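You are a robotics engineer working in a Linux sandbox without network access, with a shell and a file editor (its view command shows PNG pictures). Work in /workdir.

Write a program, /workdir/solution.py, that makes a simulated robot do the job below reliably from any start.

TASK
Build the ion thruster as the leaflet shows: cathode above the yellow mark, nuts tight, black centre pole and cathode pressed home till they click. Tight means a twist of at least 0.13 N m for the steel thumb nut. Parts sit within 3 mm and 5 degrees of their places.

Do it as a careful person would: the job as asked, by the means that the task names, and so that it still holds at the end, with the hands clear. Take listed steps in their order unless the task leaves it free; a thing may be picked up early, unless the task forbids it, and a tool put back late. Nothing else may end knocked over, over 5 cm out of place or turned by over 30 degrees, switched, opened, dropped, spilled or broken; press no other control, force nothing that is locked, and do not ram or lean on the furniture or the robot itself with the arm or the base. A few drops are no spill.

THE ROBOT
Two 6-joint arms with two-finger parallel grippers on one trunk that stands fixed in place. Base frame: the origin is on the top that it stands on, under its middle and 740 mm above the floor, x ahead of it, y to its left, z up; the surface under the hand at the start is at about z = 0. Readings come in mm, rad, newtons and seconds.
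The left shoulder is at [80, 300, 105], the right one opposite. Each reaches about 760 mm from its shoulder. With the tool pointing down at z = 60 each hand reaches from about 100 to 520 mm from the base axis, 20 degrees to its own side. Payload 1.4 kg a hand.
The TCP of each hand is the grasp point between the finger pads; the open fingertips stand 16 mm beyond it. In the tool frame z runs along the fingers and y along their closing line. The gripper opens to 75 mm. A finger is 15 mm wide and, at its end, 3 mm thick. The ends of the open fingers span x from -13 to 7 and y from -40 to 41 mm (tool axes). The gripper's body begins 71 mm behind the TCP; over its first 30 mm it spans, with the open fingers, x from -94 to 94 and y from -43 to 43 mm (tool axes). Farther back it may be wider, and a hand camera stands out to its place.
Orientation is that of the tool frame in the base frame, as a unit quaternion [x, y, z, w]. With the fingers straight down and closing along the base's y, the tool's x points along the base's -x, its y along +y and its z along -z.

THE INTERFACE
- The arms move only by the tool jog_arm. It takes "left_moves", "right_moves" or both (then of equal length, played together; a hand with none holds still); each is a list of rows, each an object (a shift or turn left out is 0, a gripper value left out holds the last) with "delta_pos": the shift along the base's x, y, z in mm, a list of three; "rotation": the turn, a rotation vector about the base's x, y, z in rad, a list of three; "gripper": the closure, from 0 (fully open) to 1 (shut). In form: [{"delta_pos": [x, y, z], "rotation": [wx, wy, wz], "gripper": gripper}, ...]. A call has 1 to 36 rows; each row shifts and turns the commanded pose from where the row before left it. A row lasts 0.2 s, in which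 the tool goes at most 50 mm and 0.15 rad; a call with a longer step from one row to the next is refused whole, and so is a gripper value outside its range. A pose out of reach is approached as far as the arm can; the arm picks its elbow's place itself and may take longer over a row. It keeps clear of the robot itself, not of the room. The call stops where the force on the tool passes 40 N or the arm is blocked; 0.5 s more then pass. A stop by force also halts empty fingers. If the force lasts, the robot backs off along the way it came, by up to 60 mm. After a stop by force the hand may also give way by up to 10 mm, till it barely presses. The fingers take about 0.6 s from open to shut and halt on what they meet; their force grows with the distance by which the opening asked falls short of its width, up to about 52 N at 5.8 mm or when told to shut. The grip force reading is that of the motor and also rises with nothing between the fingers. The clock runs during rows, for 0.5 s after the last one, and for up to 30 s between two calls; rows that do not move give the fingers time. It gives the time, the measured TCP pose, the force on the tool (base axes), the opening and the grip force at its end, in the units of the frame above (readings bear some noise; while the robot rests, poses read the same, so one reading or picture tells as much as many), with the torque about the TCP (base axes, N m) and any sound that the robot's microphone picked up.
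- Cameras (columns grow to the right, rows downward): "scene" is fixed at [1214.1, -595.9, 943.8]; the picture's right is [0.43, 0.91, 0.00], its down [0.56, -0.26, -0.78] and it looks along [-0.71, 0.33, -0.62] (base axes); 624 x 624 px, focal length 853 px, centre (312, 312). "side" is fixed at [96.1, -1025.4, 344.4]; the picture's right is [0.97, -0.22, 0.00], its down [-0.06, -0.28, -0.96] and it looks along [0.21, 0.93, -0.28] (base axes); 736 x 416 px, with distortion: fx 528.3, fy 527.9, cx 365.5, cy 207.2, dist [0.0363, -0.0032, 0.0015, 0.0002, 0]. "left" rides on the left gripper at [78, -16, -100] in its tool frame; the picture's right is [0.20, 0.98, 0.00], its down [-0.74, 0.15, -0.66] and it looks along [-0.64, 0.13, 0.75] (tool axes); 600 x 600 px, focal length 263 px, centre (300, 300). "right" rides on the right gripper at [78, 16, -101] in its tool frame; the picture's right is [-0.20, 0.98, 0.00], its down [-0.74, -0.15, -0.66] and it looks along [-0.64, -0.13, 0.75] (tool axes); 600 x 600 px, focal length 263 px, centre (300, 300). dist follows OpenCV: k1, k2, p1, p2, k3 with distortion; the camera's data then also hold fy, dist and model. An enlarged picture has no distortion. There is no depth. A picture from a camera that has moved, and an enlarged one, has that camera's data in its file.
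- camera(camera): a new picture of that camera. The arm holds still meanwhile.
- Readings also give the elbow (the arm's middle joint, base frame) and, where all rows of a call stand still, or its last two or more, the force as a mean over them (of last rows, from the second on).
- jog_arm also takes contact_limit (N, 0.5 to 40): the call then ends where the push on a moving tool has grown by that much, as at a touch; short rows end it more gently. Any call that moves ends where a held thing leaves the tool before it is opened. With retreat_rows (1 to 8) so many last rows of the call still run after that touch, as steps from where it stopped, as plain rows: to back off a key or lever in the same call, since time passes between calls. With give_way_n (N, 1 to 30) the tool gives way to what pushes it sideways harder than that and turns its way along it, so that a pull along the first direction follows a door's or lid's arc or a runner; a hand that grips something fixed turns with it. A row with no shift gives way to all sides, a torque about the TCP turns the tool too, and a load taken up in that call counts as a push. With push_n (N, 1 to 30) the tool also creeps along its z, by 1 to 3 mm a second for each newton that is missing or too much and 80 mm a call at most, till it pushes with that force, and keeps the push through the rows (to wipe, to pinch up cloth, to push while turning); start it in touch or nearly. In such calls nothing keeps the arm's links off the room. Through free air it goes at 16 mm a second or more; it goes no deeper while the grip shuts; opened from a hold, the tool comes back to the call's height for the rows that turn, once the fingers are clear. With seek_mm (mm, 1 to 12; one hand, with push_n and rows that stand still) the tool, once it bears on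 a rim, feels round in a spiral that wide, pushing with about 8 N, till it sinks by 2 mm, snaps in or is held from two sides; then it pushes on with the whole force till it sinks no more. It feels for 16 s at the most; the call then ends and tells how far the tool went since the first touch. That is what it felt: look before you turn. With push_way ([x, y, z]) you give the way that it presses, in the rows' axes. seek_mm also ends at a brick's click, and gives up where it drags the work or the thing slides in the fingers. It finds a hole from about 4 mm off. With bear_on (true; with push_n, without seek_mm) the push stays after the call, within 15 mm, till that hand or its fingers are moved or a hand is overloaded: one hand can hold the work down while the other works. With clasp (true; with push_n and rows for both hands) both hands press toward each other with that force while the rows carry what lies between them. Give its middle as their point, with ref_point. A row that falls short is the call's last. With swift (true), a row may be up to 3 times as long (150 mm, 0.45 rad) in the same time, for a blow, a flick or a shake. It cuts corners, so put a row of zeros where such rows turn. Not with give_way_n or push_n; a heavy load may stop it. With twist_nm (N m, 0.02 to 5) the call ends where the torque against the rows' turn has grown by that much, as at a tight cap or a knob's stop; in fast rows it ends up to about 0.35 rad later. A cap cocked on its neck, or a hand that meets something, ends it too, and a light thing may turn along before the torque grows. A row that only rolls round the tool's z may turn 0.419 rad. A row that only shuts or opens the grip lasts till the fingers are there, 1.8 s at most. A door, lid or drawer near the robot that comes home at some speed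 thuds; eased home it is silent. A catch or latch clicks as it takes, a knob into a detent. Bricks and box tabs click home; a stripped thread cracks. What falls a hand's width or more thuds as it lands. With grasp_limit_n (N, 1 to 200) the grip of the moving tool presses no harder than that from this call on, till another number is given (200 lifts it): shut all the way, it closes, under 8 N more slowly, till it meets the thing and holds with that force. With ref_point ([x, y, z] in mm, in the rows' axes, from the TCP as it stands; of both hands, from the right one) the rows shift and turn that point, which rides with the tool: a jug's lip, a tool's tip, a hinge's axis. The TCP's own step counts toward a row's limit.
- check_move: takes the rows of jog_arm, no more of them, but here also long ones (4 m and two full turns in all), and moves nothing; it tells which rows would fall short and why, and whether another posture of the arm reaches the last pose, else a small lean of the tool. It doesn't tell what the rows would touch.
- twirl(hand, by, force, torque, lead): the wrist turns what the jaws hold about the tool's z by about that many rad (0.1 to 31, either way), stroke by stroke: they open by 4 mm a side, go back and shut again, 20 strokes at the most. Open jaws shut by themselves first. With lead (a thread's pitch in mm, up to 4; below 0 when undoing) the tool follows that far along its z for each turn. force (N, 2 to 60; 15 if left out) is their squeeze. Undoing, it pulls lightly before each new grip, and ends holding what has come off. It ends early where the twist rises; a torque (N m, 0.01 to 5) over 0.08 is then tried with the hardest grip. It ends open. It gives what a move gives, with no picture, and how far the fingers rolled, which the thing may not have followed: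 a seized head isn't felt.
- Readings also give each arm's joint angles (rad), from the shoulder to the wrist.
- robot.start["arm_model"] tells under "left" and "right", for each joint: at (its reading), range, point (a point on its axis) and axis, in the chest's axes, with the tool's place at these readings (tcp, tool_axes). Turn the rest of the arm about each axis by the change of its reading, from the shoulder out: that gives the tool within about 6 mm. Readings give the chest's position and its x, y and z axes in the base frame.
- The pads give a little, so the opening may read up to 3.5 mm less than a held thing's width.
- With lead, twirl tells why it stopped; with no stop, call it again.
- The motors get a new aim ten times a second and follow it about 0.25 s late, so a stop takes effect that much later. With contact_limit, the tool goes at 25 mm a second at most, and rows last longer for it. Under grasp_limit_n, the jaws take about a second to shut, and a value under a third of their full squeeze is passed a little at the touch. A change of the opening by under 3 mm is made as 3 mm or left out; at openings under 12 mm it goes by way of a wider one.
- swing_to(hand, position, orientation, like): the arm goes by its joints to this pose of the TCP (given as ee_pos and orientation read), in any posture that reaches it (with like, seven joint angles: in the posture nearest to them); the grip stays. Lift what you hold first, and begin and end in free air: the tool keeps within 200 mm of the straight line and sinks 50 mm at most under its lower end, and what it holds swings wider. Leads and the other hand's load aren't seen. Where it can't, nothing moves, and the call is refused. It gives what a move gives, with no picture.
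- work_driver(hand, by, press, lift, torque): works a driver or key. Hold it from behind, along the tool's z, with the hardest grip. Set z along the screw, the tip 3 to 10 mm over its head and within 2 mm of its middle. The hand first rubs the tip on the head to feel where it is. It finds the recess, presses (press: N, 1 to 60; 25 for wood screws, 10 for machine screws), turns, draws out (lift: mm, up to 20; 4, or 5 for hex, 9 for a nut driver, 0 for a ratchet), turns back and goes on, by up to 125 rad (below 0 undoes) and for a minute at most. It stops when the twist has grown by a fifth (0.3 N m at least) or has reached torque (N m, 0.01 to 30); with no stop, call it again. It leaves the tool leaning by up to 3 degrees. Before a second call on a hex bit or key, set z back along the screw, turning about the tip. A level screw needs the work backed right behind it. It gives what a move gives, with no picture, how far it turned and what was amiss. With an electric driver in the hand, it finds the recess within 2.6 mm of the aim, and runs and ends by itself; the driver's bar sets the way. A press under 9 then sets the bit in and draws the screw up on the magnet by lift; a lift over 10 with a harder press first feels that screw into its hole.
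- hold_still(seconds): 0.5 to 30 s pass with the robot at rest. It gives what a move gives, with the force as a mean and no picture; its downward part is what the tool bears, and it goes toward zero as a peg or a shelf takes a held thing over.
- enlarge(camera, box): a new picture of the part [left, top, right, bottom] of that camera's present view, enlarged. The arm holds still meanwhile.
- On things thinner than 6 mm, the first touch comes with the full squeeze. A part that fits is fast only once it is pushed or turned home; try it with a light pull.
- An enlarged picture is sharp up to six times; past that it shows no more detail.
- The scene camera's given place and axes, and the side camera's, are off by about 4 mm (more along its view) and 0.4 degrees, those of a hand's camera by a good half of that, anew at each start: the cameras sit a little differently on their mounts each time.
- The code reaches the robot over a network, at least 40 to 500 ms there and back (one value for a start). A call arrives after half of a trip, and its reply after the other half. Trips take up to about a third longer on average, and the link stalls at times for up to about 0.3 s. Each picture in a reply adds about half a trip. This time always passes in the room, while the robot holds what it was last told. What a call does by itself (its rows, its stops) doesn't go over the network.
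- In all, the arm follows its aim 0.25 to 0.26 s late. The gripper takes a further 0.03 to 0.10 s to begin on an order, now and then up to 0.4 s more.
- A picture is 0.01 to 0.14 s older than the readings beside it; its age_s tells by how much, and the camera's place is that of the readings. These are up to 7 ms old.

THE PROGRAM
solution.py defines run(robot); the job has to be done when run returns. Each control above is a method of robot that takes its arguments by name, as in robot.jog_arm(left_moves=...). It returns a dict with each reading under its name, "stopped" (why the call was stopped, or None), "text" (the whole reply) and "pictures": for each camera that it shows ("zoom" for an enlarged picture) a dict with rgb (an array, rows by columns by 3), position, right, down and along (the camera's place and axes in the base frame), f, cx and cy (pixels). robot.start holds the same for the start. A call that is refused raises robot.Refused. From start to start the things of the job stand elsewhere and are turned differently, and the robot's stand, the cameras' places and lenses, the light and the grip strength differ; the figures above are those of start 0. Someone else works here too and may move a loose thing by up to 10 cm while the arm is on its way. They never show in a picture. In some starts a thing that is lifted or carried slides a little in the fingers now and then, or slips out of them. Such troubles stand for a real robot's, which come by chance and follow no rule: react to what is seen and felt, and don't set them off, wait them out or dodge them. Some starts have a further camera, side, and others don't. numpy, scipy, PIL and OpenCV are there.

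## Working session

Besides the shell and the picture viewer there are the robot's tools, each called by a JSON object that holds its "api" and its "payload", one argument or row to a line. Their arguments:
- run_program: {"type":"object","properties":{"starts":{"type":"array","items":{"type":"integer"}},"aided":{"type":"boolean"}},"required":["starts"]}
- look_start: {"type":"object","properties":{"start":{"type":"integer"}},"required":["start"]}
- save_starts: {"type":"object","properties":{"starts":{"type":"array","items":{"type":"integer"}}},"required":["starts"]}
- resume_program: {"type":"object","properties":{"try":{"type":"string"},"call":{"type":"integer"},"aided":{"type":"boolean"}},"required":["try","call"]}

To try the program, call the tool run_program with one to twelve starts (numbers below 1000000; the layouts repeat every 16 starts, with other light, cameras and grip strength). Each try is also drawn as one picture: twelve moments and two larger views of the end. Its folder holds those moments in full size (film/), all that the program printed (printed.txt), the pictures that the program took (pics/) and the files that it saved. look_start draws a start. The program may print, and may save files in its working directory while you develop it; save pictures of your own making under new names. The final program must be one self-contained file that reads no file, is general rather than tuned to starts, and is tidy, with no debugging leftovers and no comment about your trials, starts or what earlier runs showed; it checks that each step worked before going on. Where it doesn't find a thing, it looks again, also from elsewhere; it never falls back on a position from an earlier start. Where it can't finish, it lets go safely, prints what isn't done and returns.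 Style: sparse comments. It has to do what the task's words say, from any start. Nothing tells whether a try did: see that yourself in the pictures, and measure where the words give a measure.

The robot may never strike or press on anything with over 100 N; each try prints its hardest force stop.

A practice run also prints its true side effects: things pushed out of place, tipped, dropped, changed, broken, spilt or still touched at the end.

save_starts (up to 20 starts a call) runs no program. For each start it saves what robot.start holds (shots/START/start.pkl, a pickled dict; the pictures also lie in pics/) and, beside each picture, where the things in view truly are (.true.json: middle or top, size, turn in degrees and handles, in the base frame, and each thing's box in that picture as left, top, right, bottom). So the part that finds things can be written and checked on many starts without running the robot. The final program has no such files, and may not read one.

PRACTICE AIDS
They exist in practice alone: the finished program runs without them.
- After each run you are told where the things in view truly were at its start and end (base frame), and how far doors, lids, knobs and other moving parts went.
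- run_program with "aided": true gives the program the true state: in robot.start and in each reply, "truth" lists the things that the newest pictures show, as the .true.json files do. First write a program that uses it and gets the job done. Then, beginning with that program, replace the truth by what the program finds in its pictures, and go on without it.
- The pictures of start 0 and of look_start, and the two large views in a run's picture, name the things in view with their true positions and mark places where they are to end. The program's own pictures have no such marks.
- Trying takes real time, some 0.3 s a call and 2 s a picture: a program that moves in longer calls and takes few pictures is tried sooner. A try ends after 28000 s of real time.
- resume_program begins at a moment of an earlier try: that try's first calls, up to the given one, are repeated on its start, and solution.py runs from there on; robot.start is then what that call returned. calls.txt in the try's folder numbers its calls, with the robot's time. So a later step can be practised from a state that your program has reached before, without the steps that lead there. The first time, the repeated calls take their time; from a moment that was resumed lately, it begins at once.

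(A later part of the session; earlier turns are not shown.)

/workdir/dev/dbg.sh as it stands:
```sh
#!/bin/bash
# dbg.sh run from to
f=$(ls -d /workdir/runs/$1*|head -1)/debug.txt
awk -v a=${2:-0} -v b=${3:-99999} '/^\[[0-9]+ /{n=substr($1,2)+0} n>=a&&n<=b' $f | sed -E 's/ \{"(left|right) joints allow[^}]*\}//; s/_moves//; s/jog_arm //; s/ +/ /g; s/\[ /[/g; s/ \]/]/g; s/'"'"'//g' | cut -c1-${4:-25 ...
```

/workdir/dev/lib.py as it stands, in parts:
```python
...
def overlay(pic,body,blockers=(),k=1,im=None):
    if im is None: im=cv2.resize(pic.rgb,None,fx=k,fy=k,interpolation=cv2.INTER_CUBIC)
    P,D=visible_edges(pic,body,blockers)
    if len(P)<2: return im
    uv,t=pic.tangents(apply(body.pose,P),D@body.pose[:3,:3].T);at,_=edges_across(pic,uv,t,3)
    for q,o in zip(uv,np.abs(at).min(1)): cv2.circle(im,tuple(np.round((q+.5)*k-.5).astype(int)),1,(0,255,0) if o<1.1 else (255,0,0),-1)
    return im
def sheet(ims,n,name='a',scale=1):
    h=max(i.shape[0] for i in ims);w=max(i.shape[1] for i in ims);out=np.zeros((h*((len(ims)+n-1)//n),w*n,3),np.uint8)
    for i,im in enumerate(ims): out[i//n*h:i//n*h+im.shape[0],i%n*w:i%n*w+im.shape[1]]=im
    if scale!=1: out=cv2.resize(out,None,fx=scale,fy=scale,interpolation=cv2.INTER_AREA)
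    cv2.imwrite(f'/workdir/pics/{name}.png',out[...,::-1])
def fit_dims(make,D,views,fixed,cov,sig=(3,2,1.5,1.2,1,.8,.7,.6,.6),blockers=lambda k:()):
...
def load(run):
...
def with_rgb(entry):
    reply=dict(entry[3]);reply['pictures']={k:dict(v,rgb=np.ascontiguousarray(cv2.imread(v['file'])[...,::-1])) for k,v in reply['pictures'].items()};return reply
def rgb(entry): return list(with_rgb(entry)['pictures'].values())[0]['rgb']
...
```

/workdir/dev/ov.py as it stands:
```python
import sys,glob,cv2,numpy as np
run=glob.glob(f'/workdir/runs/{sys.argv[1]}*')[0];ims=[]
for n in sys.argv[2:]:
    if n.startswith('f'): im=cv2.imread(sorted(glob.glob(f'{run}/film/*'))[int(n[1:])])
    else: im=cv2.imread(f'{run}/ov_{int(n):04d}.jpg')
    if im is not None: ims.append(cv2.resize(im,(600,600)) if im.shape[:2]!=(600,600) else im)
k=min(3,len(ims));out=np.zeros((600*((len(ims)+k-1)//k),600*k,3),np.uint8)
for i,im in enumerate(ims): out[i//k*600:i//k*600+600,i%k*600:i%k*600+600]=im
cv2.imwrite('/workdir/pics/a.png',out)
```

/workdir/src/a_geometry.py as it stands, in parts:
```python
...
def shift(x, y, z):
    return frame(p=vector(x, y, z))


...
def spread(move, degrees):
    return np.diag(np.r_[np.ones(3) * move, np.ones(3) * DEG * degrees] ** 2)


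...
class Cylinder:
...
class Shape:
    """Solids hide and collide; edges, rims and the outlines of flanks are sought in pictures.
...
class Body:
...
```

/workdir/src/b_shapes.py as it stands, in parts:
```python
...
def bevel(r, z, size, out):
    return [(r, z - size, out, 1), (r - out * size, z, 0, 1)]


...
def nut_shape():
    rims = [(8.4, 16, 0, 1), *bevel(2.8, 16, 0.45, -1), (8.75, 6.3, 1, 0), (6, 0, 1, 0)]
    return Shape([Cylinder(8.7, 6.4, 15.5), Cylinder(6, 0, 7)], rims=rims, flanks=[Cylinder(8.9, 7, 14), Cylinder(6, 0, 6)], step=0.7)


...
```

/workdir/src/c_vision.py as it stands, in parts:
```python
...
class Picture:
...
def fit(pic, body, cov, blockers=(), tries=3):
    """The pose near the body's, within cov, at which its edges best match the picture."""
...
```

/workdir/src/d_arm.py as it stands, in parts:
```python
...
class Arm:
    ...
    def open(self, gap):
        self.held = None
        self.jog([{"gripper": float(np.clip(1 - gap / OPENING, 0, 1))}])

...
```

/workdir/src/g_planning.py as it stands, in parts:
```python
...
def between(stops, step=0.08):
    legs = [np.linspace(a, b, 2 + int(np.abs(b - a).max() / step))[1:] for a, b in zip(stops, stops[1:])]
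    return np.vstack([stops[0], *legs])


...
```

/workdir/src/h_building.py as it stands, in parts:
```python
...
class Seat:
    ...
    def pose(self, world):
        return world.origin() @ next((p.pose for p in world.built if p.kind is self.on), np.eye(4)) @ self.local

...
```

View /workdir/pics/a.png

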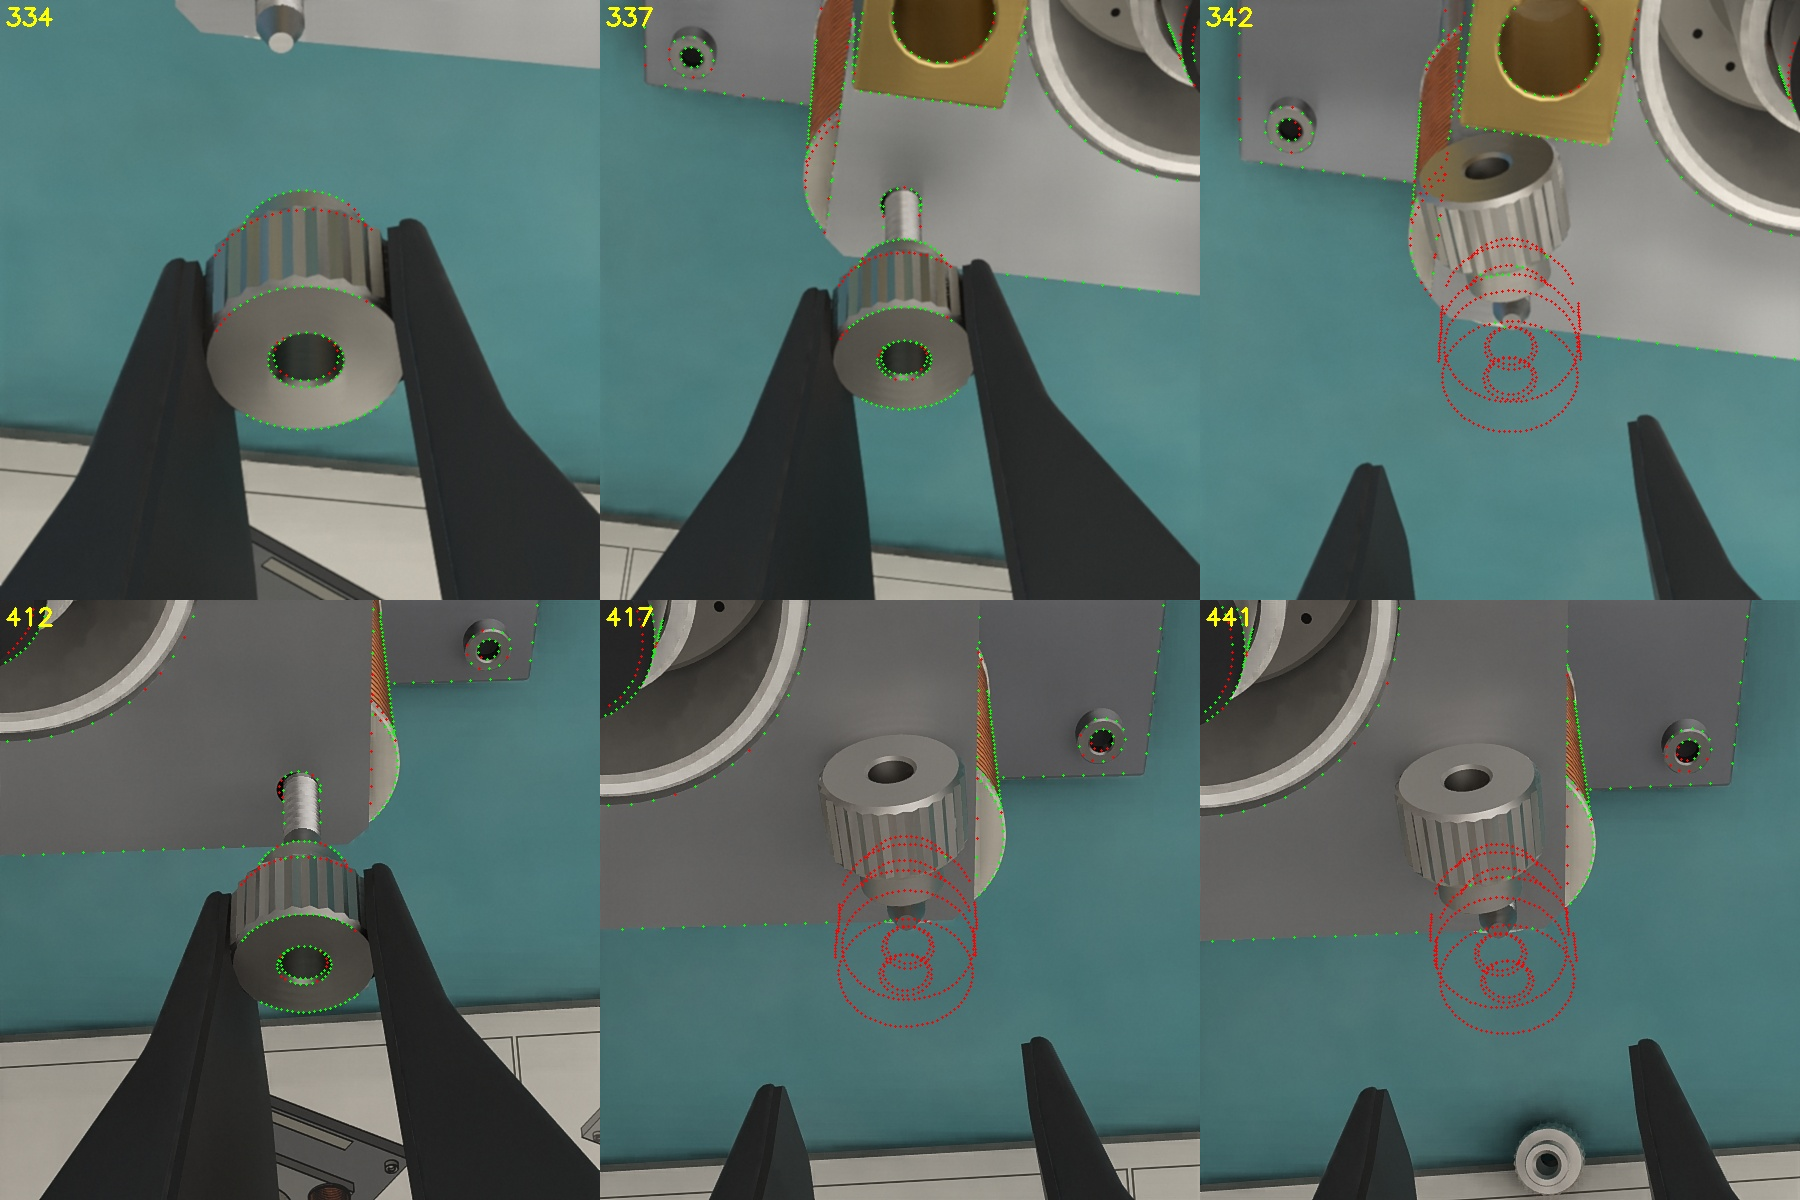

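```bash
cd /workdir && cat > dev/ins.py <<'EOF'
import re,glob,sys
kind=sys.argv[2]
for d in sorted(glob.glob(f'/workdir/runs/{sys.argv[1]}*')):
    L=open(d+'/debug.txt').read().split('\n');cur=None
    for i,l in enumerate(L):
        if '] mount seat' in l: cur=l.split('seat ')[1]
        if 'MISS' in l and kind in cur and "'contact_limit': 12" not in L[i+1] and 'MISS' not in L[i+1]:
            m=[float(x) for x in re.findall(r'-?\d+\.\d*',l.split('MISS')[1])]
            j=i-1
            while 'jog_arm' not in L[j]: j-=1
            num=lambda s:[float(x) for x in re.findall(r'-?\d+\.\d*',s)]
            p0=num(L[j].split('}')[1])[:3];out=[]
            for k in range(i+1,i+14):
                if k>=len(L):break
                if 'jog_arm' in L[k] and ('contact' in L[k] or 'push' in L[k]):
                    v=num(L[k].split('}')[1]);out.append(f"({v[0]-p0[0]:+.1f} {v[1]-p0[1]:+.1f}) h{m[2]+v[2]-p0[2]:.1f} F{v[5]:.0f}{'!' if 'stopped' in L[k] else ''}")
                if 'examine ->' in L[k] or 'TROUBLE' in L[k] or 'MISS' in L[k]: out.append(L[k].split('] ')[1][-22:]);break
            print(d[-7:],l.split()[0],cur[len(kind):],m[:2],'tilt',m[3:5],' '.join(out))
EOF
python dev/ins.py 021 "thumb nut" | cut -c1-190; python dev/ins.py 019 "thumb nut"| cut -c1-190;  python dev/ins.py 018 "thumb nut"| cut -c1-190
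```

```text
_start1 [374 [38. 38. 86.] [-0.21, -0.03] tilt [-0.08, 0.04] (+1.9 +0.3) h10.5 F0 (+2.1 +0.8) h3.7 F1 examine -> 3.85
_start1 [475 [-38.  38.  86.] [-0.37, 0.29] tilt [-0.6, 0.57] (+0.8 +0.4) h10.9 F2 (+0.6 +0.7) h10.5 F3! ut is not in its place
_start1 [506 [-38.  38.  86.] [1.34, 0.31] tilt [0.12, -0.15] (-1.7 -1.9) h9.7 F0 (-2.7 -1.4) h5.9 F0 ut is not in its place
_start1 [533 [-38.  38.  86.] [0.54, 0.22] tilt [0.13, -0.11] (+0.1 -0.5) h9.8 F2 (-0.2 -0.1) h9.6 F1! ut is not in its place
start10 [365 [38. 38. 86.] [0.31, 0.0] tilt [0.09, 0.32] (-0.3 +0.1) h11.3 F4 (-1.3 +0.0) h11.4 F-1! ut is not in its place
start10 [389 [38. 38. 86.] [0.61, 0.34] tilt [0.0, -0.11] (-0.8 -0.8) h11.5 F2 (-0.9 -1.2) h11.3 F-1! ut is not in its place
start10 [414 [38. 38. 86.] [-0.6, 0.35] tilt [-0.1, 0.0] (+0.7 -0.1) h12.2 F0! (+0.0 +0.1) h17.2 F-0 .02 -0.3   0.19 -0.18]
start10 [423 [38. 38. 86.] [0.37, -0.81] tilt [0.2, -0.23] (+1.2 +2.6) h9.7 F1 (+2.6 +2.1) h8.1 F2! examine -> 3.48
start10 [506 [-38.  38.  86.] [-0.39, -0.06] tilt [-0.16, 0.04] (-0.2 +0.5) h11.2 F5 (-0.5 +0.2) h9.9 F11 (-1.0 -0.3) h8.8 F14 ut is not in its place
start11 [324 [38. 38. 86.] [0.44, 0.01] tilt [-0.13, 0.47] (-0.8 -0.1) h11.5 F1! (-0.1 +0.2) h16.6 F1 .19 -0.4   1.04 -0.02]
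start11 [331 [38. 38. 86.] [0.1, -0.22] tilt [0.37, -0.43] (+0.0 +0.5) h11.3 F6 (-0.5 +0.2) h11.4 F0! ut is not in its place
start11 [363 [38. 38. 86.] [0.56, 0.0] tilt [0.54, -0.4] (+0.0 +0.6) h11.9 F0! (-1.3 +0.8) h17.6 F0 .68 -0.47  0.23 -0.09]
start11 [372 [38. 38. 86.] [0.22, 0.45] tilt [-0.06, -0.09] (+0.9 -0.4) h11.1 F7 (+1.3 -0.4) h11.0 F2! ut is not in its place
start11 [394 [38. 38. 86.] [0.29, 0.49] tilt [-0.21, -0.14] (-0.7 -0.6) h11.5 F0! (-1.3 +0.0) h11.9 F-1! ut is not in its place
start11 [422 [38. 38. 86.] [0.14, -0.06] tilt [0.01, -0.04] (+0.5 +1.0) h11.7 F-0! (-1.9 -0.9) h17.2 F0 (+0.1 +0.3) h16.8 F-0 .54 -0.11  0.23  0.12]
start11 [430 [38. 38. 86.] [-0.24, 0.63] tilt [0.36, -0.07] (+0.4 -0.8) h11.6 F7 (+0.1 +0.1) h14.9 F0 .93 -0.35  0.29  0.14]
start11 [433 [38. 38. 86.] [-0.16, -0.58] tilt [-0.35, 0.29] (+0.0 -0.1) h11.8 F2! umb nut does not go in
start11 [461 [38. 38. 86.] [0.46, 0.41] tilt [-0.2, -0.11] (+1.2 -0.9) h11.2 F2 (+1.0 -0.9) h11.1 F-0! ut is not in its place
start11 [505 [38. 38. 86.] [0.44, -0.17] tilt [0.29, 0.02] (+1.6 +0.9) h10.9 F6 (+1.7 +1.0) h10.9 F0! ut is not in its place
start12 [335 [38. 38. 86.] [-0.33, -0.02] tilt [-0.11, 0.27] (+1.8 -0.1) h9.0 F0 (+2.0 -0.1) h5.4 F0 examine -> 4.13
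start12 [412 [-38.  38.  86.] [0.51, -0.28] tilt [0.37, -0.12] (-1.0 +0.4) h11.3 F4 (-1.3 +0.3) h10.9 F1! ut is not in its place
start12 [436 [-38.  38.  86.] [0.23, -0.45] tilt [-0.35, 0.15] (+0.5 +0.0) h11.1 F0 (+0.4 +0.3) h11.1 F-1! ut is not in its place
start12 [459 [-38.  38.  86.] [-0.45, 0.19] tilt [0.26, 0.47] (+1.3 +0.5) h11.1 F1 (+1.5 +0.4) h10.8 F-1! ut is not in its place
_start2 [364 [38. 38. 86.] [0.62, -0.38] tilt [-0.19, -0.02] (+0.9 +1.2) h10.3 F0 (+1.5 -0.5) h5.2 F0 examine -> 3.77
_start2 [446 [-38.  38.  86.] [-0.2, 0.72] tilt [0.06, 0.48] (-0.1 -0.9) h10.6 F6 (-0.9 -1.1) h10.6 F1! ut is not in its place
_start2 [473 [-38.  38.  86.] [0.39, 0.18] tilt [0.23, -0.09] (+0.0 +0.3) h11.0 F2 (+0.1 +0.2) h11.6 F-1! ut is not in its place
_start2 [501 [-38.  38.  86.] [0.75, -0.05] tilt [-0.54, 0.32] (+0.4 -0.3) h11.2 F3 (-0.5 -1.1) h16.1 F0 .7   0.62 -0.9   0.24]
_start2 [506 [-38.  38.  86.] [0.28, 0.28] tilt [0.31, -0.17] (-0.6 +0.3) h10.2 F2! (-0.4 -0.6) h10.2 F2! examine -> 11.43
_start4 [361 [38. 38. 86.] [-0.27, 0.43] tilt [0.23, 0.08] (+0.6 -0.2) h12.0 F0 (+1.4 -0.5) h16.3 F2 .74 -0.23 -0.28  0.19]
_start4 [366 [38. 38. 86.] [-0.39, -0.69] tilt [-0.24, -0.23] (-1.0 +0.3) h11.4 F1! (-1.1 +0.2) h11.4 F-0! ut is not in its place
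_start4 [392 [38. 38. 86.] [0.31, 0.68] tilt [0.05, -0.09] (+0.2 -1.0) h11.3 F7 (-0.2 -1.0) h11.3 F1! examine -> 11.50
_start4 [419 [38. 38. 86.] [-0.37, -0.34] tilt [-0.08, 0.05] (-0.4 +0.2) h24.6 F-0! (-0.3 -0.3) h24.5 F0! .32  0.04  0.16  0.04]
_start4 [428 [38. 38. 86.] [-0.62, 0.15] tilt [0.06, 0.09] (+0.4 +0.1) h24.0 F-0! (+0.9 +0.5) h23.8 F1! .77  0.    0.23 -0.08]
_start4 [431 [38. 38. 86.] [0.32, 0.54] tilt [0.0, 0.23] (-0.1 +0.1) h23.8 F-1! umb nut does not go in
_start4 [471 [38. 38. 86.] [3.01, -0.32] tilt [-0.38, -0.79] (-0.6 -0.3) h12.7 F27 (-0.6 +0.7) h15.1 F24 (-0.9 -0.3) h15.5 F22 (-1.2 +0.6) h16.5 F20 .6   0.34 -1.28 -0.03]
_start4 [488 [38. 38. 86.] [-0.78, -0.4] tilt [0.04, -0.56] (-0.8 -0.9) h12.3 F30 (-1.1 +0.2) h15.3 F28 (-1.0 +0.4) h16.2 F26 (-0.2 -0.1) h16.6 F26 .59 -0.04 -0.98 -0.18]
_start4 [506 [38. 38. 86.] [-1.73, 0.3] tilt [-0.34, 0.47] (-6.0 -2.7) h24.9 F14! umb nut does not go in
_start5 [351 [38. 38. 86.] [-0.12, -0.02] tilt [0.35, 0.11] (+0.3 +1.9) h10.5 F-1 (+1.8 +1.0) h4.4 F-2 examine -> 2.89
_start5 [454 [-38.  38.  86.] [-0.94, 0.29] tilt [-0.04, 0.45] (+0.2 -0.9) h11.2 F4 (-0.3 -0.5) h11.0 F0! ut is not in its place
_start5 [483 [-38.  38.  86.] [0.12, -0.63] tilt [-0.19, 0.15] (-0.7 -0.4) h10.9 F4 (-1.0 -0.6) h10.9 F0! ut is not in its place
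_start5 [508 [-38.  38.  86.] [0.2, -0.44] tilt [0.05, 0.05] (+0.1 -0.3) h11.1 F2 (+0.4 +0.7) h10.9 F4! ut is not in its place
_start6 [337 [38. 38. 86.] [-0.51, 0.04] tilt [0.04, 0.07] (-0.4 +0.3) h10.9 F4 (-0.8 -0.2) h11.3 F-0! ut is not in its place
_start6 [362 [38. 38. 86.] [-0.17, 0.29] tilt [-0.28, 0.34] (-0.2 -0.9) h10.4 F6 (-0.8 -0.9) h10.3 F-0! examine -> 11.69
_start6 [394 [38. 38. 86.] [-6.82, -1.8] tilt [-0.73, 0.96] (+0.0 -0.4) h29.2 F0! (-1.0 -1.4) h29.1 F0! .71 -0.55  0.79  0.07]
_start6 [401 [38. 38. 86.] [0.7, 0.48] tilt [-0.02, -0.3] (+1.5 +0.7) h9.2 F-1 (+1.6 +0.4) h7.3 F-1! ut is not in its place
_start6 [434 [38. 38. 86.] [-1.86, -0.63] tilt [-0.54, 0.08] (+0.2 -0.4) h18.3 F9! (+0.4 -1.2) h19.6 F2! .74 -0.53  1.1  -0.12]
_start6 [454 [38. 38. 86.] [-1.78, -1.64] tilt [-0.77, 1.42] (+0.3 -0.9) h20.3 F10! (+0.1 -1.0) h20.8 F1! .58 -0.68  0.15 -0.11]
_start6 [476 [38. 38. 86.] [3.46, 1.51] tilt [0.27, -0.59] (+5.7 +5.0) h21.9 F11! umb nut does not go in
_start6 [502 [38. 38. 86.] [0.03, -0.44] tilt [-0.34, 0.25] (-0.1 +0.1) h18.3 F-2! (+0.3 +0.8) h17.7 F6 .71  0.55  1.14 -0.02]
_start6 [516 [38. 38. 86.] [-0.03, 0.17] tilt [0.38, 0.55] (+0.1 +0.3) h20.5 F14! (-0.9 +0.3) h21.5 F3! .7  -0.28  0.48  0.16]
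_start6 [519 [38. 38. 86.] [-0.69, -0.09] tilt [-0.28, 0.48] (+0.1 -0.2) h19.2 F-1! umb nut does not go in
_start6 [546 [38. 38. 86.] [0.17, 0.28] tilt [-0.07, -0.11] (-0.6 +0.0) h18.1 F-0! (+0.9 +0.8) h18.2 F6 (+0.6 +0.2) h17.3 F7 .45  0.6   0.82 -0.11]
_start6 [561 [38. 38. 86.] [2.45, -1.19] tilt [0.06, -0.92] (-0.3 -0.5) h19.4 F-1! (-1.7 +0.4) h19.5 F11 (-2.2 +0.6) h18.5 F15 .09 -0.18  0.72  0.13]
_start6 [567 [38. 38. 86.] [-0.39, -0.57] tilt [-0.43, -0.9] (-0.1 +0.3) h18.8 F-1! umb nut does not go in
_start9 [343 [38. 38. 86.] [0.28, -0.14] tilt [0.13, -0.18] (-0.4 +0.0) h11.2 F2 (-0.9 +0.1) h12.2 F-0! ut is not in its place
_start9 [365 [38. 38. 86.] [0.16, 0.19] tilt [0.17, -0.08] (+1.8 +0.3) h9.9 F1 (+1.7 +1.4) h4.3 F1 examine -> 3.78
_start9 [452 [-38.  38.  86.] [0.5, 0.46] tilt [0.0, -0.07] (-1.2 +0.2) h11.6 F3 (-0.6 -0.1) h15.6 F0 .92 -0.06 -0.05  0.1 ]
_start9 [457 [-38.  38.  86.] [-0.31, 0.42] tilt [-0.0, 0.11] (+1.6 -0.3) h10.3 F0 (+1.2 -1.1) h4.0 F1 examine -> 3.61
_start9 [551 [-38. -38.  86.] [-0.28, 0.42] tilt [0.36, 0.42] (-0.7 +0.0) h11.1 F6 (-0.8 +0.7) h10.9 F-1! ut is not in its place
_start0 [350 [38. 38. 86.] [-0.67, -0.06] tilt [-0.15, 0.42] (+1.1 +0.2) h10.0 F0 (+1.5 -0.5) h3.8 F1 examine -> 3.20
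_start0 [428 [-38.  38.  86.] [0.33, 0.38] tilt [-0.27, 0.59] (+0.9 -1.3) h9.4 F1 (+1.0 +0.1) h5.0 F1 examine -> 3.31
_start0 [505 [-38. -38.  86.] [-0.48, -0.22] tilt [0.03, 0.25] (-0.5 -1.1) h10.1 F1 (+1.4 -0.7) h5.6 F-0 examine -> 3.86
_start0 [586 [ 38. -38.  86.] [-0.45, -0.17] tilt [-0.11, 0.16] (+1.1 +0.6) h9.7 F1 (+0.9 +0.6) h4.8 F-0 examine -> 4.42
```

```bash
cd /workdir && cat > dev/bias.py <<'EOF'
import re,glob,sys,numpy as np,collections
np.set_printoptions(precision=2,suppress=True)
num=lambda s:[float(x) for x in re.findall(r'-?\d+\.\d*',s)]
H=collections.defaultdict(list);Z=collections.defaultdict(list);E=collections.defaultdict(list)
for d in sorted(glob.glob(f'/workdir/runs/{sys.argv[1]}*')):
    L=open(d+'/debug.txt').read().split('\n');fresh=False
    for i,l in enumerate(L):
        if 'fit inspect match' in l: last=l
        if 'grasp_limit_n' in l and 'contact_limit' in L[i-1]:
            k=last.split('match ')[1].split(' 0.')[0].split(' 1.')[0];v=num(last.split('match')[1]);fresh=True;Z[k].append([v[0],v[9]])
        if 'fit bring check_hold' in l and fresh:
            k=l.split('check_hold ')[1].split(' 0.')[0].split(' 1.')[0];H[k].append(num(l.split('check_hold')[1])[:7]);fresh=False
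        if 'fit g examine' in l:
            k=l.split('examine ')[1].split(' 0.')[0].split(' 1.')[0];v=num(l.split('examine')[1])
            if v[0]>.5: E[k].append(v[:4]+[v[9]])
for k in H: print(k,len(H[k]),'hold',np.median(H[k],0),'sd',np.std(H[k],0)[1:4],'| z',np.median(Z[k],0),'| exam',np.median(E[k],0) if E[k] else '')
print(np.array(sorted(e[4] for e in E['thumb nut'])))
EOF
python dev/bias.py 021
```

```text
small coil 11 hold [ 0.87  0.46  0.02 -0.12  0.02 -0.03  0.  ] sd [0.41 0.14 0.39] | z [0.94 4.15] | exam [ 0.88  0.07 -0.08  0.04 38.  ]
ceramic channel 11 hold [ 0.89  0.12 -0.01  0.08 -0.01 -0.03  0.  ] sd [0.51 0.06 0.4 ] | z [0.9 4.1] | exam [ 0.9   0.07 -0.07 -0.07 37.9 ]
anode ring 11 hold [ 0.94  0.11 -0.06  0.13 -0.02 -0.05  0.  ] sd [0.28 0.05 0.38] | z [0.94 4.  ] | exam [ 0.84  0.06  0.18 -0.59 41.4 ]
centre pole 10 hold [ 0.91  0.19 -0.2  -0.07 -0.09  0.01  0.01] sd [0.51 0.04 0.36] | z [0.89 3.5 ] | exam [ 0.8  -0.16  0.55 -1.23 82.3 ]
large coil 38 hold [ 0.87  0.17  0.06 -0.12  0.11  0.   -0.02] sd [0.52 0.13 0.45] | z [0.91 3.8 ] | exam [ 0.88  0.01 -0.07 -0.07 37.95]
pole plate 11 hold [ 0.94 -0.04 -0.14 -0.01  0.02  0.06  0.  ] sd [0.04 0.41 1.03] | z [0.96 4.5 ] | exam [ 0.94  0.09 -0.1  -0.11 81.9 ]
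thumb nut 41 hold [ 0.74  2.23 -0.38 -1.25  0.04 -1.32  0.  ] sd [0.86 0.29 0.65] | z [0.71 3.7 ] | exam [ 0.78 -0.06  0.37 -0.23 89.5 ]
[85.2 85.3 85.6 85.7 85.8 85.9 86.2 88.9 89.5 89.6 89.8 89.8 89.9 90.1
 97.4 97.5 97.7]
```

```bash
cd /workdir/dev && cat nutdim.py | head -30; cat > /tmp/t.py <<'EOF'
from lib import *
ims=[]
for run,ns in (('021_start6',(334,)),('021_start12',(417,407))):
    L={e[0]:e for e in load(run)}
    for n in ns:
        im=rgb(L[n]);c={334:(305,310),417:(290,225),407:(305,310)}[n];h=135 if n!=417 else 110
        ims.append(cv2.resize(im[c[1]-h:c[1]+h,c[0]-h:c[0]+h],(640,640),interpolation=cv2.INTER_CUBIC))
sheet(ims,3)
EOF
cp /tmp/t.py t.py; python t.py
```

```text
from lib import *
import re
C=Cylinder
def views(run,name,ns,shape):
    L={e[0]:e for e in load(run)};txt=open(f'/workdir/runs/{run}/debug.txt').read();V=[]
    for n in ns:
        m=re.findall(rf'\[{n} .*{name} .* at \[(.*?)\]',txt)[0];p=np.array(m.split(),float)
        pic=Picture(with_rgb(L[n])['pictures']['zoom'])
        fs=[fit(pic,Body(shape,shift(p[0]+dx,p[1]+dy,p[2])),spread(5,3),tries=3) for dx in(-12,0,12) for dy in(-12,0,12)];f=max(fs,key=lambda f:f.score*(f.count>100));V.append((pic,f.pose))
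    return V
def coil(R,H,c,t,ri,ci,rw,b,tb): return Shape([C(rw,0,H-2),C(R,H-t,H-1)],rims=[(R-c,H,0,1),(R,H-t,1,0),(ri+ci,H,0,1),(ri,H-ci,-1,1),(R,b,1,0),(R,tb,1,0)],flanks=[C(rw,3,H-3)],step=.7)
D=dict(R=14,H=44,c=.3,t=1.8,ri=5.3,ci=1,rw=13.75,b=.25,tb=1.7)
txt=open('/workdir/runs/016_start0/debug.txt').read()
ns=sorted({int(n) for n in re.findall(r'\[(\d+) .*inspect match large coil .* f=1[23]\d\d',txt)})[:8];print(ns)
V=views('016_start0','large coil',ns,coil(**D));sh,ps=fit_dims(coil,D,V,['H'],spread(2,1))
ims=[overlay(V[k][0],Body(sh,ps[k])) for k in range(3)]
def nut(R,H,rt,ri,ci,b,rb): return Shape([C(R-.3,6,H-2)],rims=[(rt,H,0,1),(ri+ci,H,0,1),(ri,H-ci,-1,1),(rb,b,1,0)],flanks=[C(R,7,H-2)],step=.4)
D=dict(R=8.9,H=16,rt=8.4,ri=2.8,ci=.45,b=6.4,rb=8.9)
V=views('016_start0','thumb nut',(339,341,347,350),nut(**D));sh,ps=fit_dims(nut,D,V,['H','R'],spread(2,1))
print([ (inv(v[0].pose)@p)[2,3] for v,p in zip(V,ps)],[ (inv(v[0].pose)@v[1])[2,3] for v in V])
L={e[0]:e for e in load('019_start0')}
ims+=[overlay(V[k][0],Body(sh,ps[k])) for k in (1,2)]+[cv2.resize(rgb(L[769])[:300,200:500],(600,600))]
sheet(ims,3)
```

View /workdir/pics/a.png

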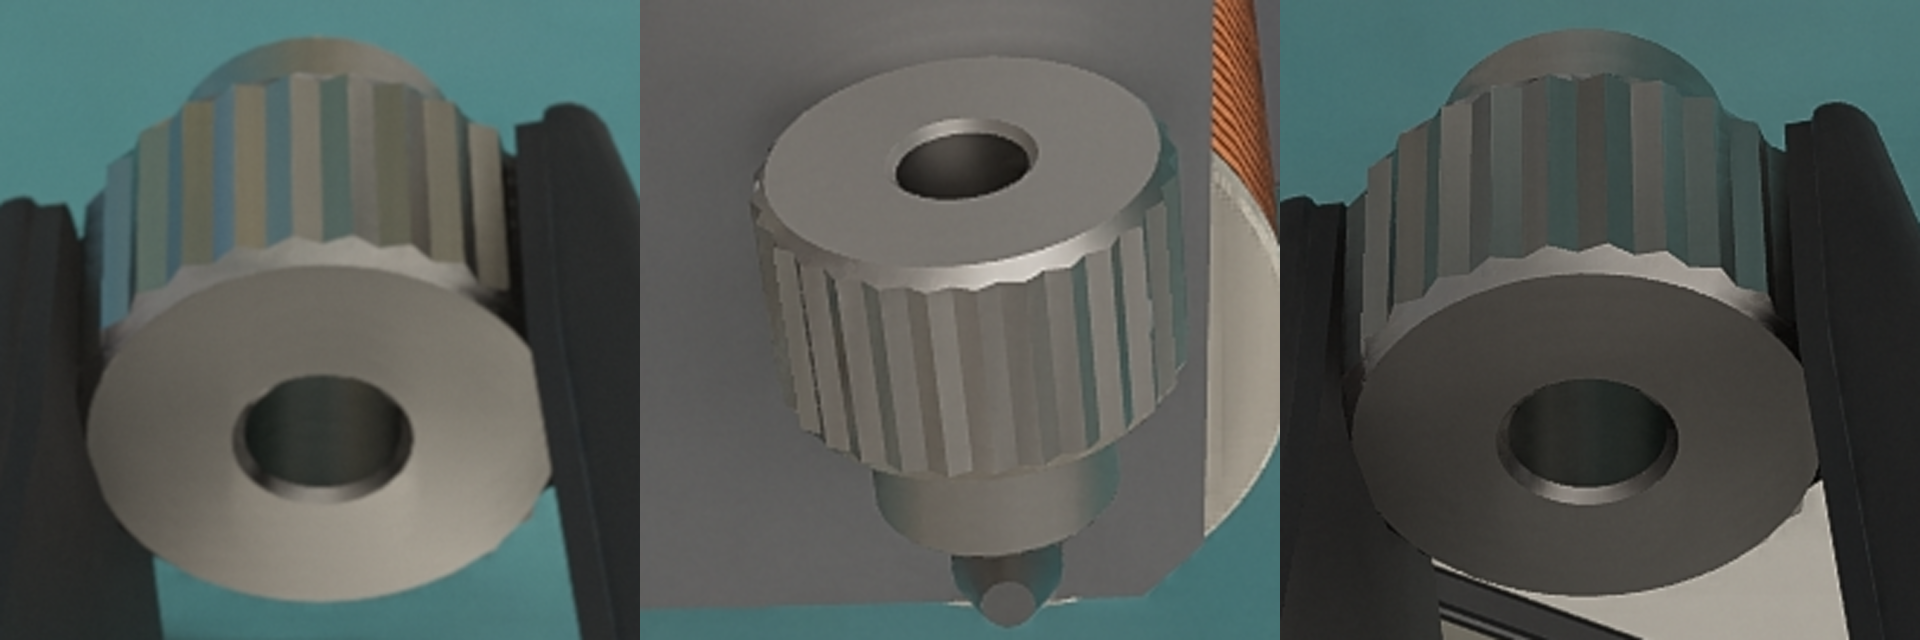

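```bash
cd /workdir/dev && cat >> lib.py <<'EOF'
import re
def views(run,pat,shape,most=4,every=1):
    L={e[0]:e for e in load(run)};V=[]
    for n,m in re.findall(rf'\[(\d+) \d+s\] +fit {pat}.* at \[(.*?)\]',open(f'/workdir/runs/{run}/debug.txt').read())[::every][:most]:
        p=np.array(m.split(),float);pic=Picture(list(with_rgb(L[int(n)])['pictures'].values())[0])
        c=pic.eye+pic.pose[:3,2]*norm(p+shape.middle-pic.eye)-shape.middle
        fs=[fit(pic,Body(shape,shift(*q)),spread(5,3),tries=3) for q in (p,c)];f=max(fs,key=lambda f:f.score*(f.count>100))
        if f.score>.45: V.append((pic,f.pose))
    return V
EOF
cat > t.py <<'EOF'
from lib import *
C=Cylinder
def nut(R,H,rt,ri,ci,b,rb,rc): return Shape([C(R-.3,b+.1,H-.9),C(rc,0,7)],rims=[(rt,H,0,1),(ri+ci,H,0,1),(ri,H-ci,-1,1),(rb,b,1,0),(rc,0,1,0)],flanks=[C(R,7,H-2),C(rc,0,5)],step=.4)
D=dict(R=8.9,H=16,rt=8.2,ri=2.75,ci=.45,b=6,rb=8.8,rc=6)
V=[]
for s in (1,2,5,9,10,12):
    V+=views(f'021_start{s}','g examine thumb nut 0.[6-9]',nut(**D),2)+views(f'021_start{s}','bring check_hold thumb nut',nut(**D),1)
print(len(V))
for fx in (['rt'],['rt','H']): sh,ps=fit_dims(nut,D,V,fx,spread(2,1))
sheet([overlay(V[k][0],Body(sh,ps[k])) for k in range(3)],3)
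EOF
python t.py
```

```text
17
{'R': 8.86, 'H': 15.52, 'rt': 8.2, 'ri': 2.75, 'ci': 0.42, 'b': 6.05, 'rb': 8.61, 'rc': 5.45} [0.77 0.78 0.82 0.81 0.77 0.87 0.82 0.8  0.84 0.84 0.81 0.89 0.8  0.81 0.82 0.79 0.71]
{'R': 8.87, 'H': 16.0, 'rt': 8.2, 'ri': 2.75, 'ci': 0.43, 'b': 6.45, 'rb': 8.61, 'rc': 5.24} [0.76 0.76 0.81 0.82 0.76 0.88 0.81 0.79 0.84 0.85 0.81 0.86 0.8  0.79 0.81 0.79 0.71]
```

```bash
cd /workdir && dev/e <<'EOF'
between('b_shapes.py','def nut_shape','def plate_shape','''def nut_shape():
    rims = [(8.2, 16, 0, 1), *bevel(2.75, 16, 0.43, -1), (8.6, 6.5, 1, 0), (5.5, 0.5, 1, 0)]
    return Shape([Cylinder(8.55, 6.6, 15.2), Cylinder(5.5, 0.5, 7)], rims=rims, flanks=[Cylinder(8.87, 7, 14), Cylinder(5.5, 0.5, 6)], step=0.7)


''')
EOF
dev/dbg.sh 021_start8 160 179 200 | grep -v sight_thr; python dev/ov.py 021_start8 173 178 f11
```

```text
[160 446s] fit bring check_hold centre pole 0.92/127 [-0.11 -0.18 0.25 -0.08 0.01 0.02] at [356. -50.4 121.6] f=1548
[160 446s] bring -> opt(cost=0.16 above=[0.7 0.46 1.21 1.29 -0.02 0.09] gap=31.00)
[161 447s] {right: 1} [352.4 -44.3 134.9] F [-2. -1.5 -1.7] M [0. -0.02 -0.01] gap 21.7 53.2 
[161 447s] insert
[162 450s] {right: 2, contact_limit: 12} [350.9 -44.3 116.6] F [1.1 1.3 0.4] M [-0.02 0.01 -0.02] gap 21.7 52.5 
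[163 452s] fit look check_hold centre pole 0.82/128 [-0.06 -0.03 0.04 -0.13 0.08 -0.01] at [355.4 -51.8 91.2] f=1039
[163 452s] MISS True [-1.43 0.37 8.79 0. 0.55 0.37]
[164 455s] {right: 2, contact_limit: 12} [351.6 -44.2 118.] F [2.1 1.4 0.3] M [0.01 0.03 -0.03] gap 21.7 52.8 
[165 456s] fit look check_hold centre pole 0.85/128 [0.07 0.02 -0.05 0.1 -0.05 0.01] at [356.2 -51. 92.2] f=1025
[165 456s] MISS True [-0.59 0.26 9.94 0.21 0.01 -0.01]
[166 459s] {right: 3, contact_limit: 8} [352.6 -43.8 113.7] F [1.8 1. 1.2] M [0.01 0.02 0.01] gap 21.7 52.6 
[167 463s] {right: 2, contact_limit: 12} [350.8 -44.2 116.5] F [0.5 1.1 -0.1] M [-0.03 0.02 0.01] gap 21.7 53.1 
[168 464s] {right: 1, contact_limit: 12} [353.5 -43.6 118.9] F [-0.1 -1.2 -1.4] M [-0.01 0. 0.03] gap 21.7 52.7 
[169 466s] fit look check_hold centre pole 0.79/128 [0.04 -0.05 -0.06 -0.16 0.03 -0.02] at [357.8 -50.2 93.1] f=1039
[169 466s] MISS True [1.35 0.17 10.94 0.07 -0.1 -0.11]
[170 469s] {right: 2, contact_limit: 12} [351.8 -44.9 118.5] F [1.2 1.5 0.1] M [-0.04 0.04 0.02] gap 21.7 53.0 
[171 471s] fit look check_hold centre pole 0.83/127 [-0.08 0.02 0.09 0.08 -0.03 0.01] at [356. -51.5 92.9] f=1039
[171 471s] MISS True [-1.03 -0.25 10.68 0.09 0.14 -0.08]
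[172 474s] {right: 2, contact_limit: 12} [352.7 -44.2 118.5] F [0. 0.3 0.6] M [-0.05 0.04 -0.02] gap 21.7 53.4 
[173 475s] fit look check_hold centre pole 0.84/129 [-0. -0.01 -0. -0.06 0.03 -0.01] at [357. -50.9 92.9] f=1039
[173 476s] MISS True [0.09 -0.13 10.76 0. 0.06 -0.06]
[174 479s] {right: 4, contact_limit: 8} [352.9 -43.9 111.3] F [0.1 1.4 -0.4] M [-0.02 0. -0.03] gap 21.7 53.4 
[175 484s] {right: 1, contact_limit: 8} [353. -43.8 109.3] F [1.7 2.4 4.] M [-0.04 0.02 0.01] gap 21.7 52.6 
[176 488s] {right: 1} [352.9 -43.6 109.3] F [0.1 0.3 0.3] M [-0.01 0. -0.03] gap 31.7 0.0 
[177 489s] {right: 3} [352.3 -43.4 139.4] F [-0.3 -1.3 -1.2] M [0.01 0. -0.02] gap 31.7 0.0 
[177 489s] examine right seat centre pole[0. 0. 82.]
[178 491s] fit g examine centre pole 0.49/187 [-0.32 -0.02 -0.09 0.1 -2.74 0.] at [356.7 -50.5 83.4] f=1096
[178 491s] mount TROUBLE the centre pole is not in its place
[178 491s] recover
[178 491s] mount seat centre pole[0. 0. 82.]
[178 491s] fetch seat centre pole[0. 0. 82.]
[178 491s] locate centre pole
[179 493s] {right: 5} [316.6 -74.2 150.4] F [1.2 0.2 0.7] M [0. 0.04 0.02] gap 31.7 0.1 
```

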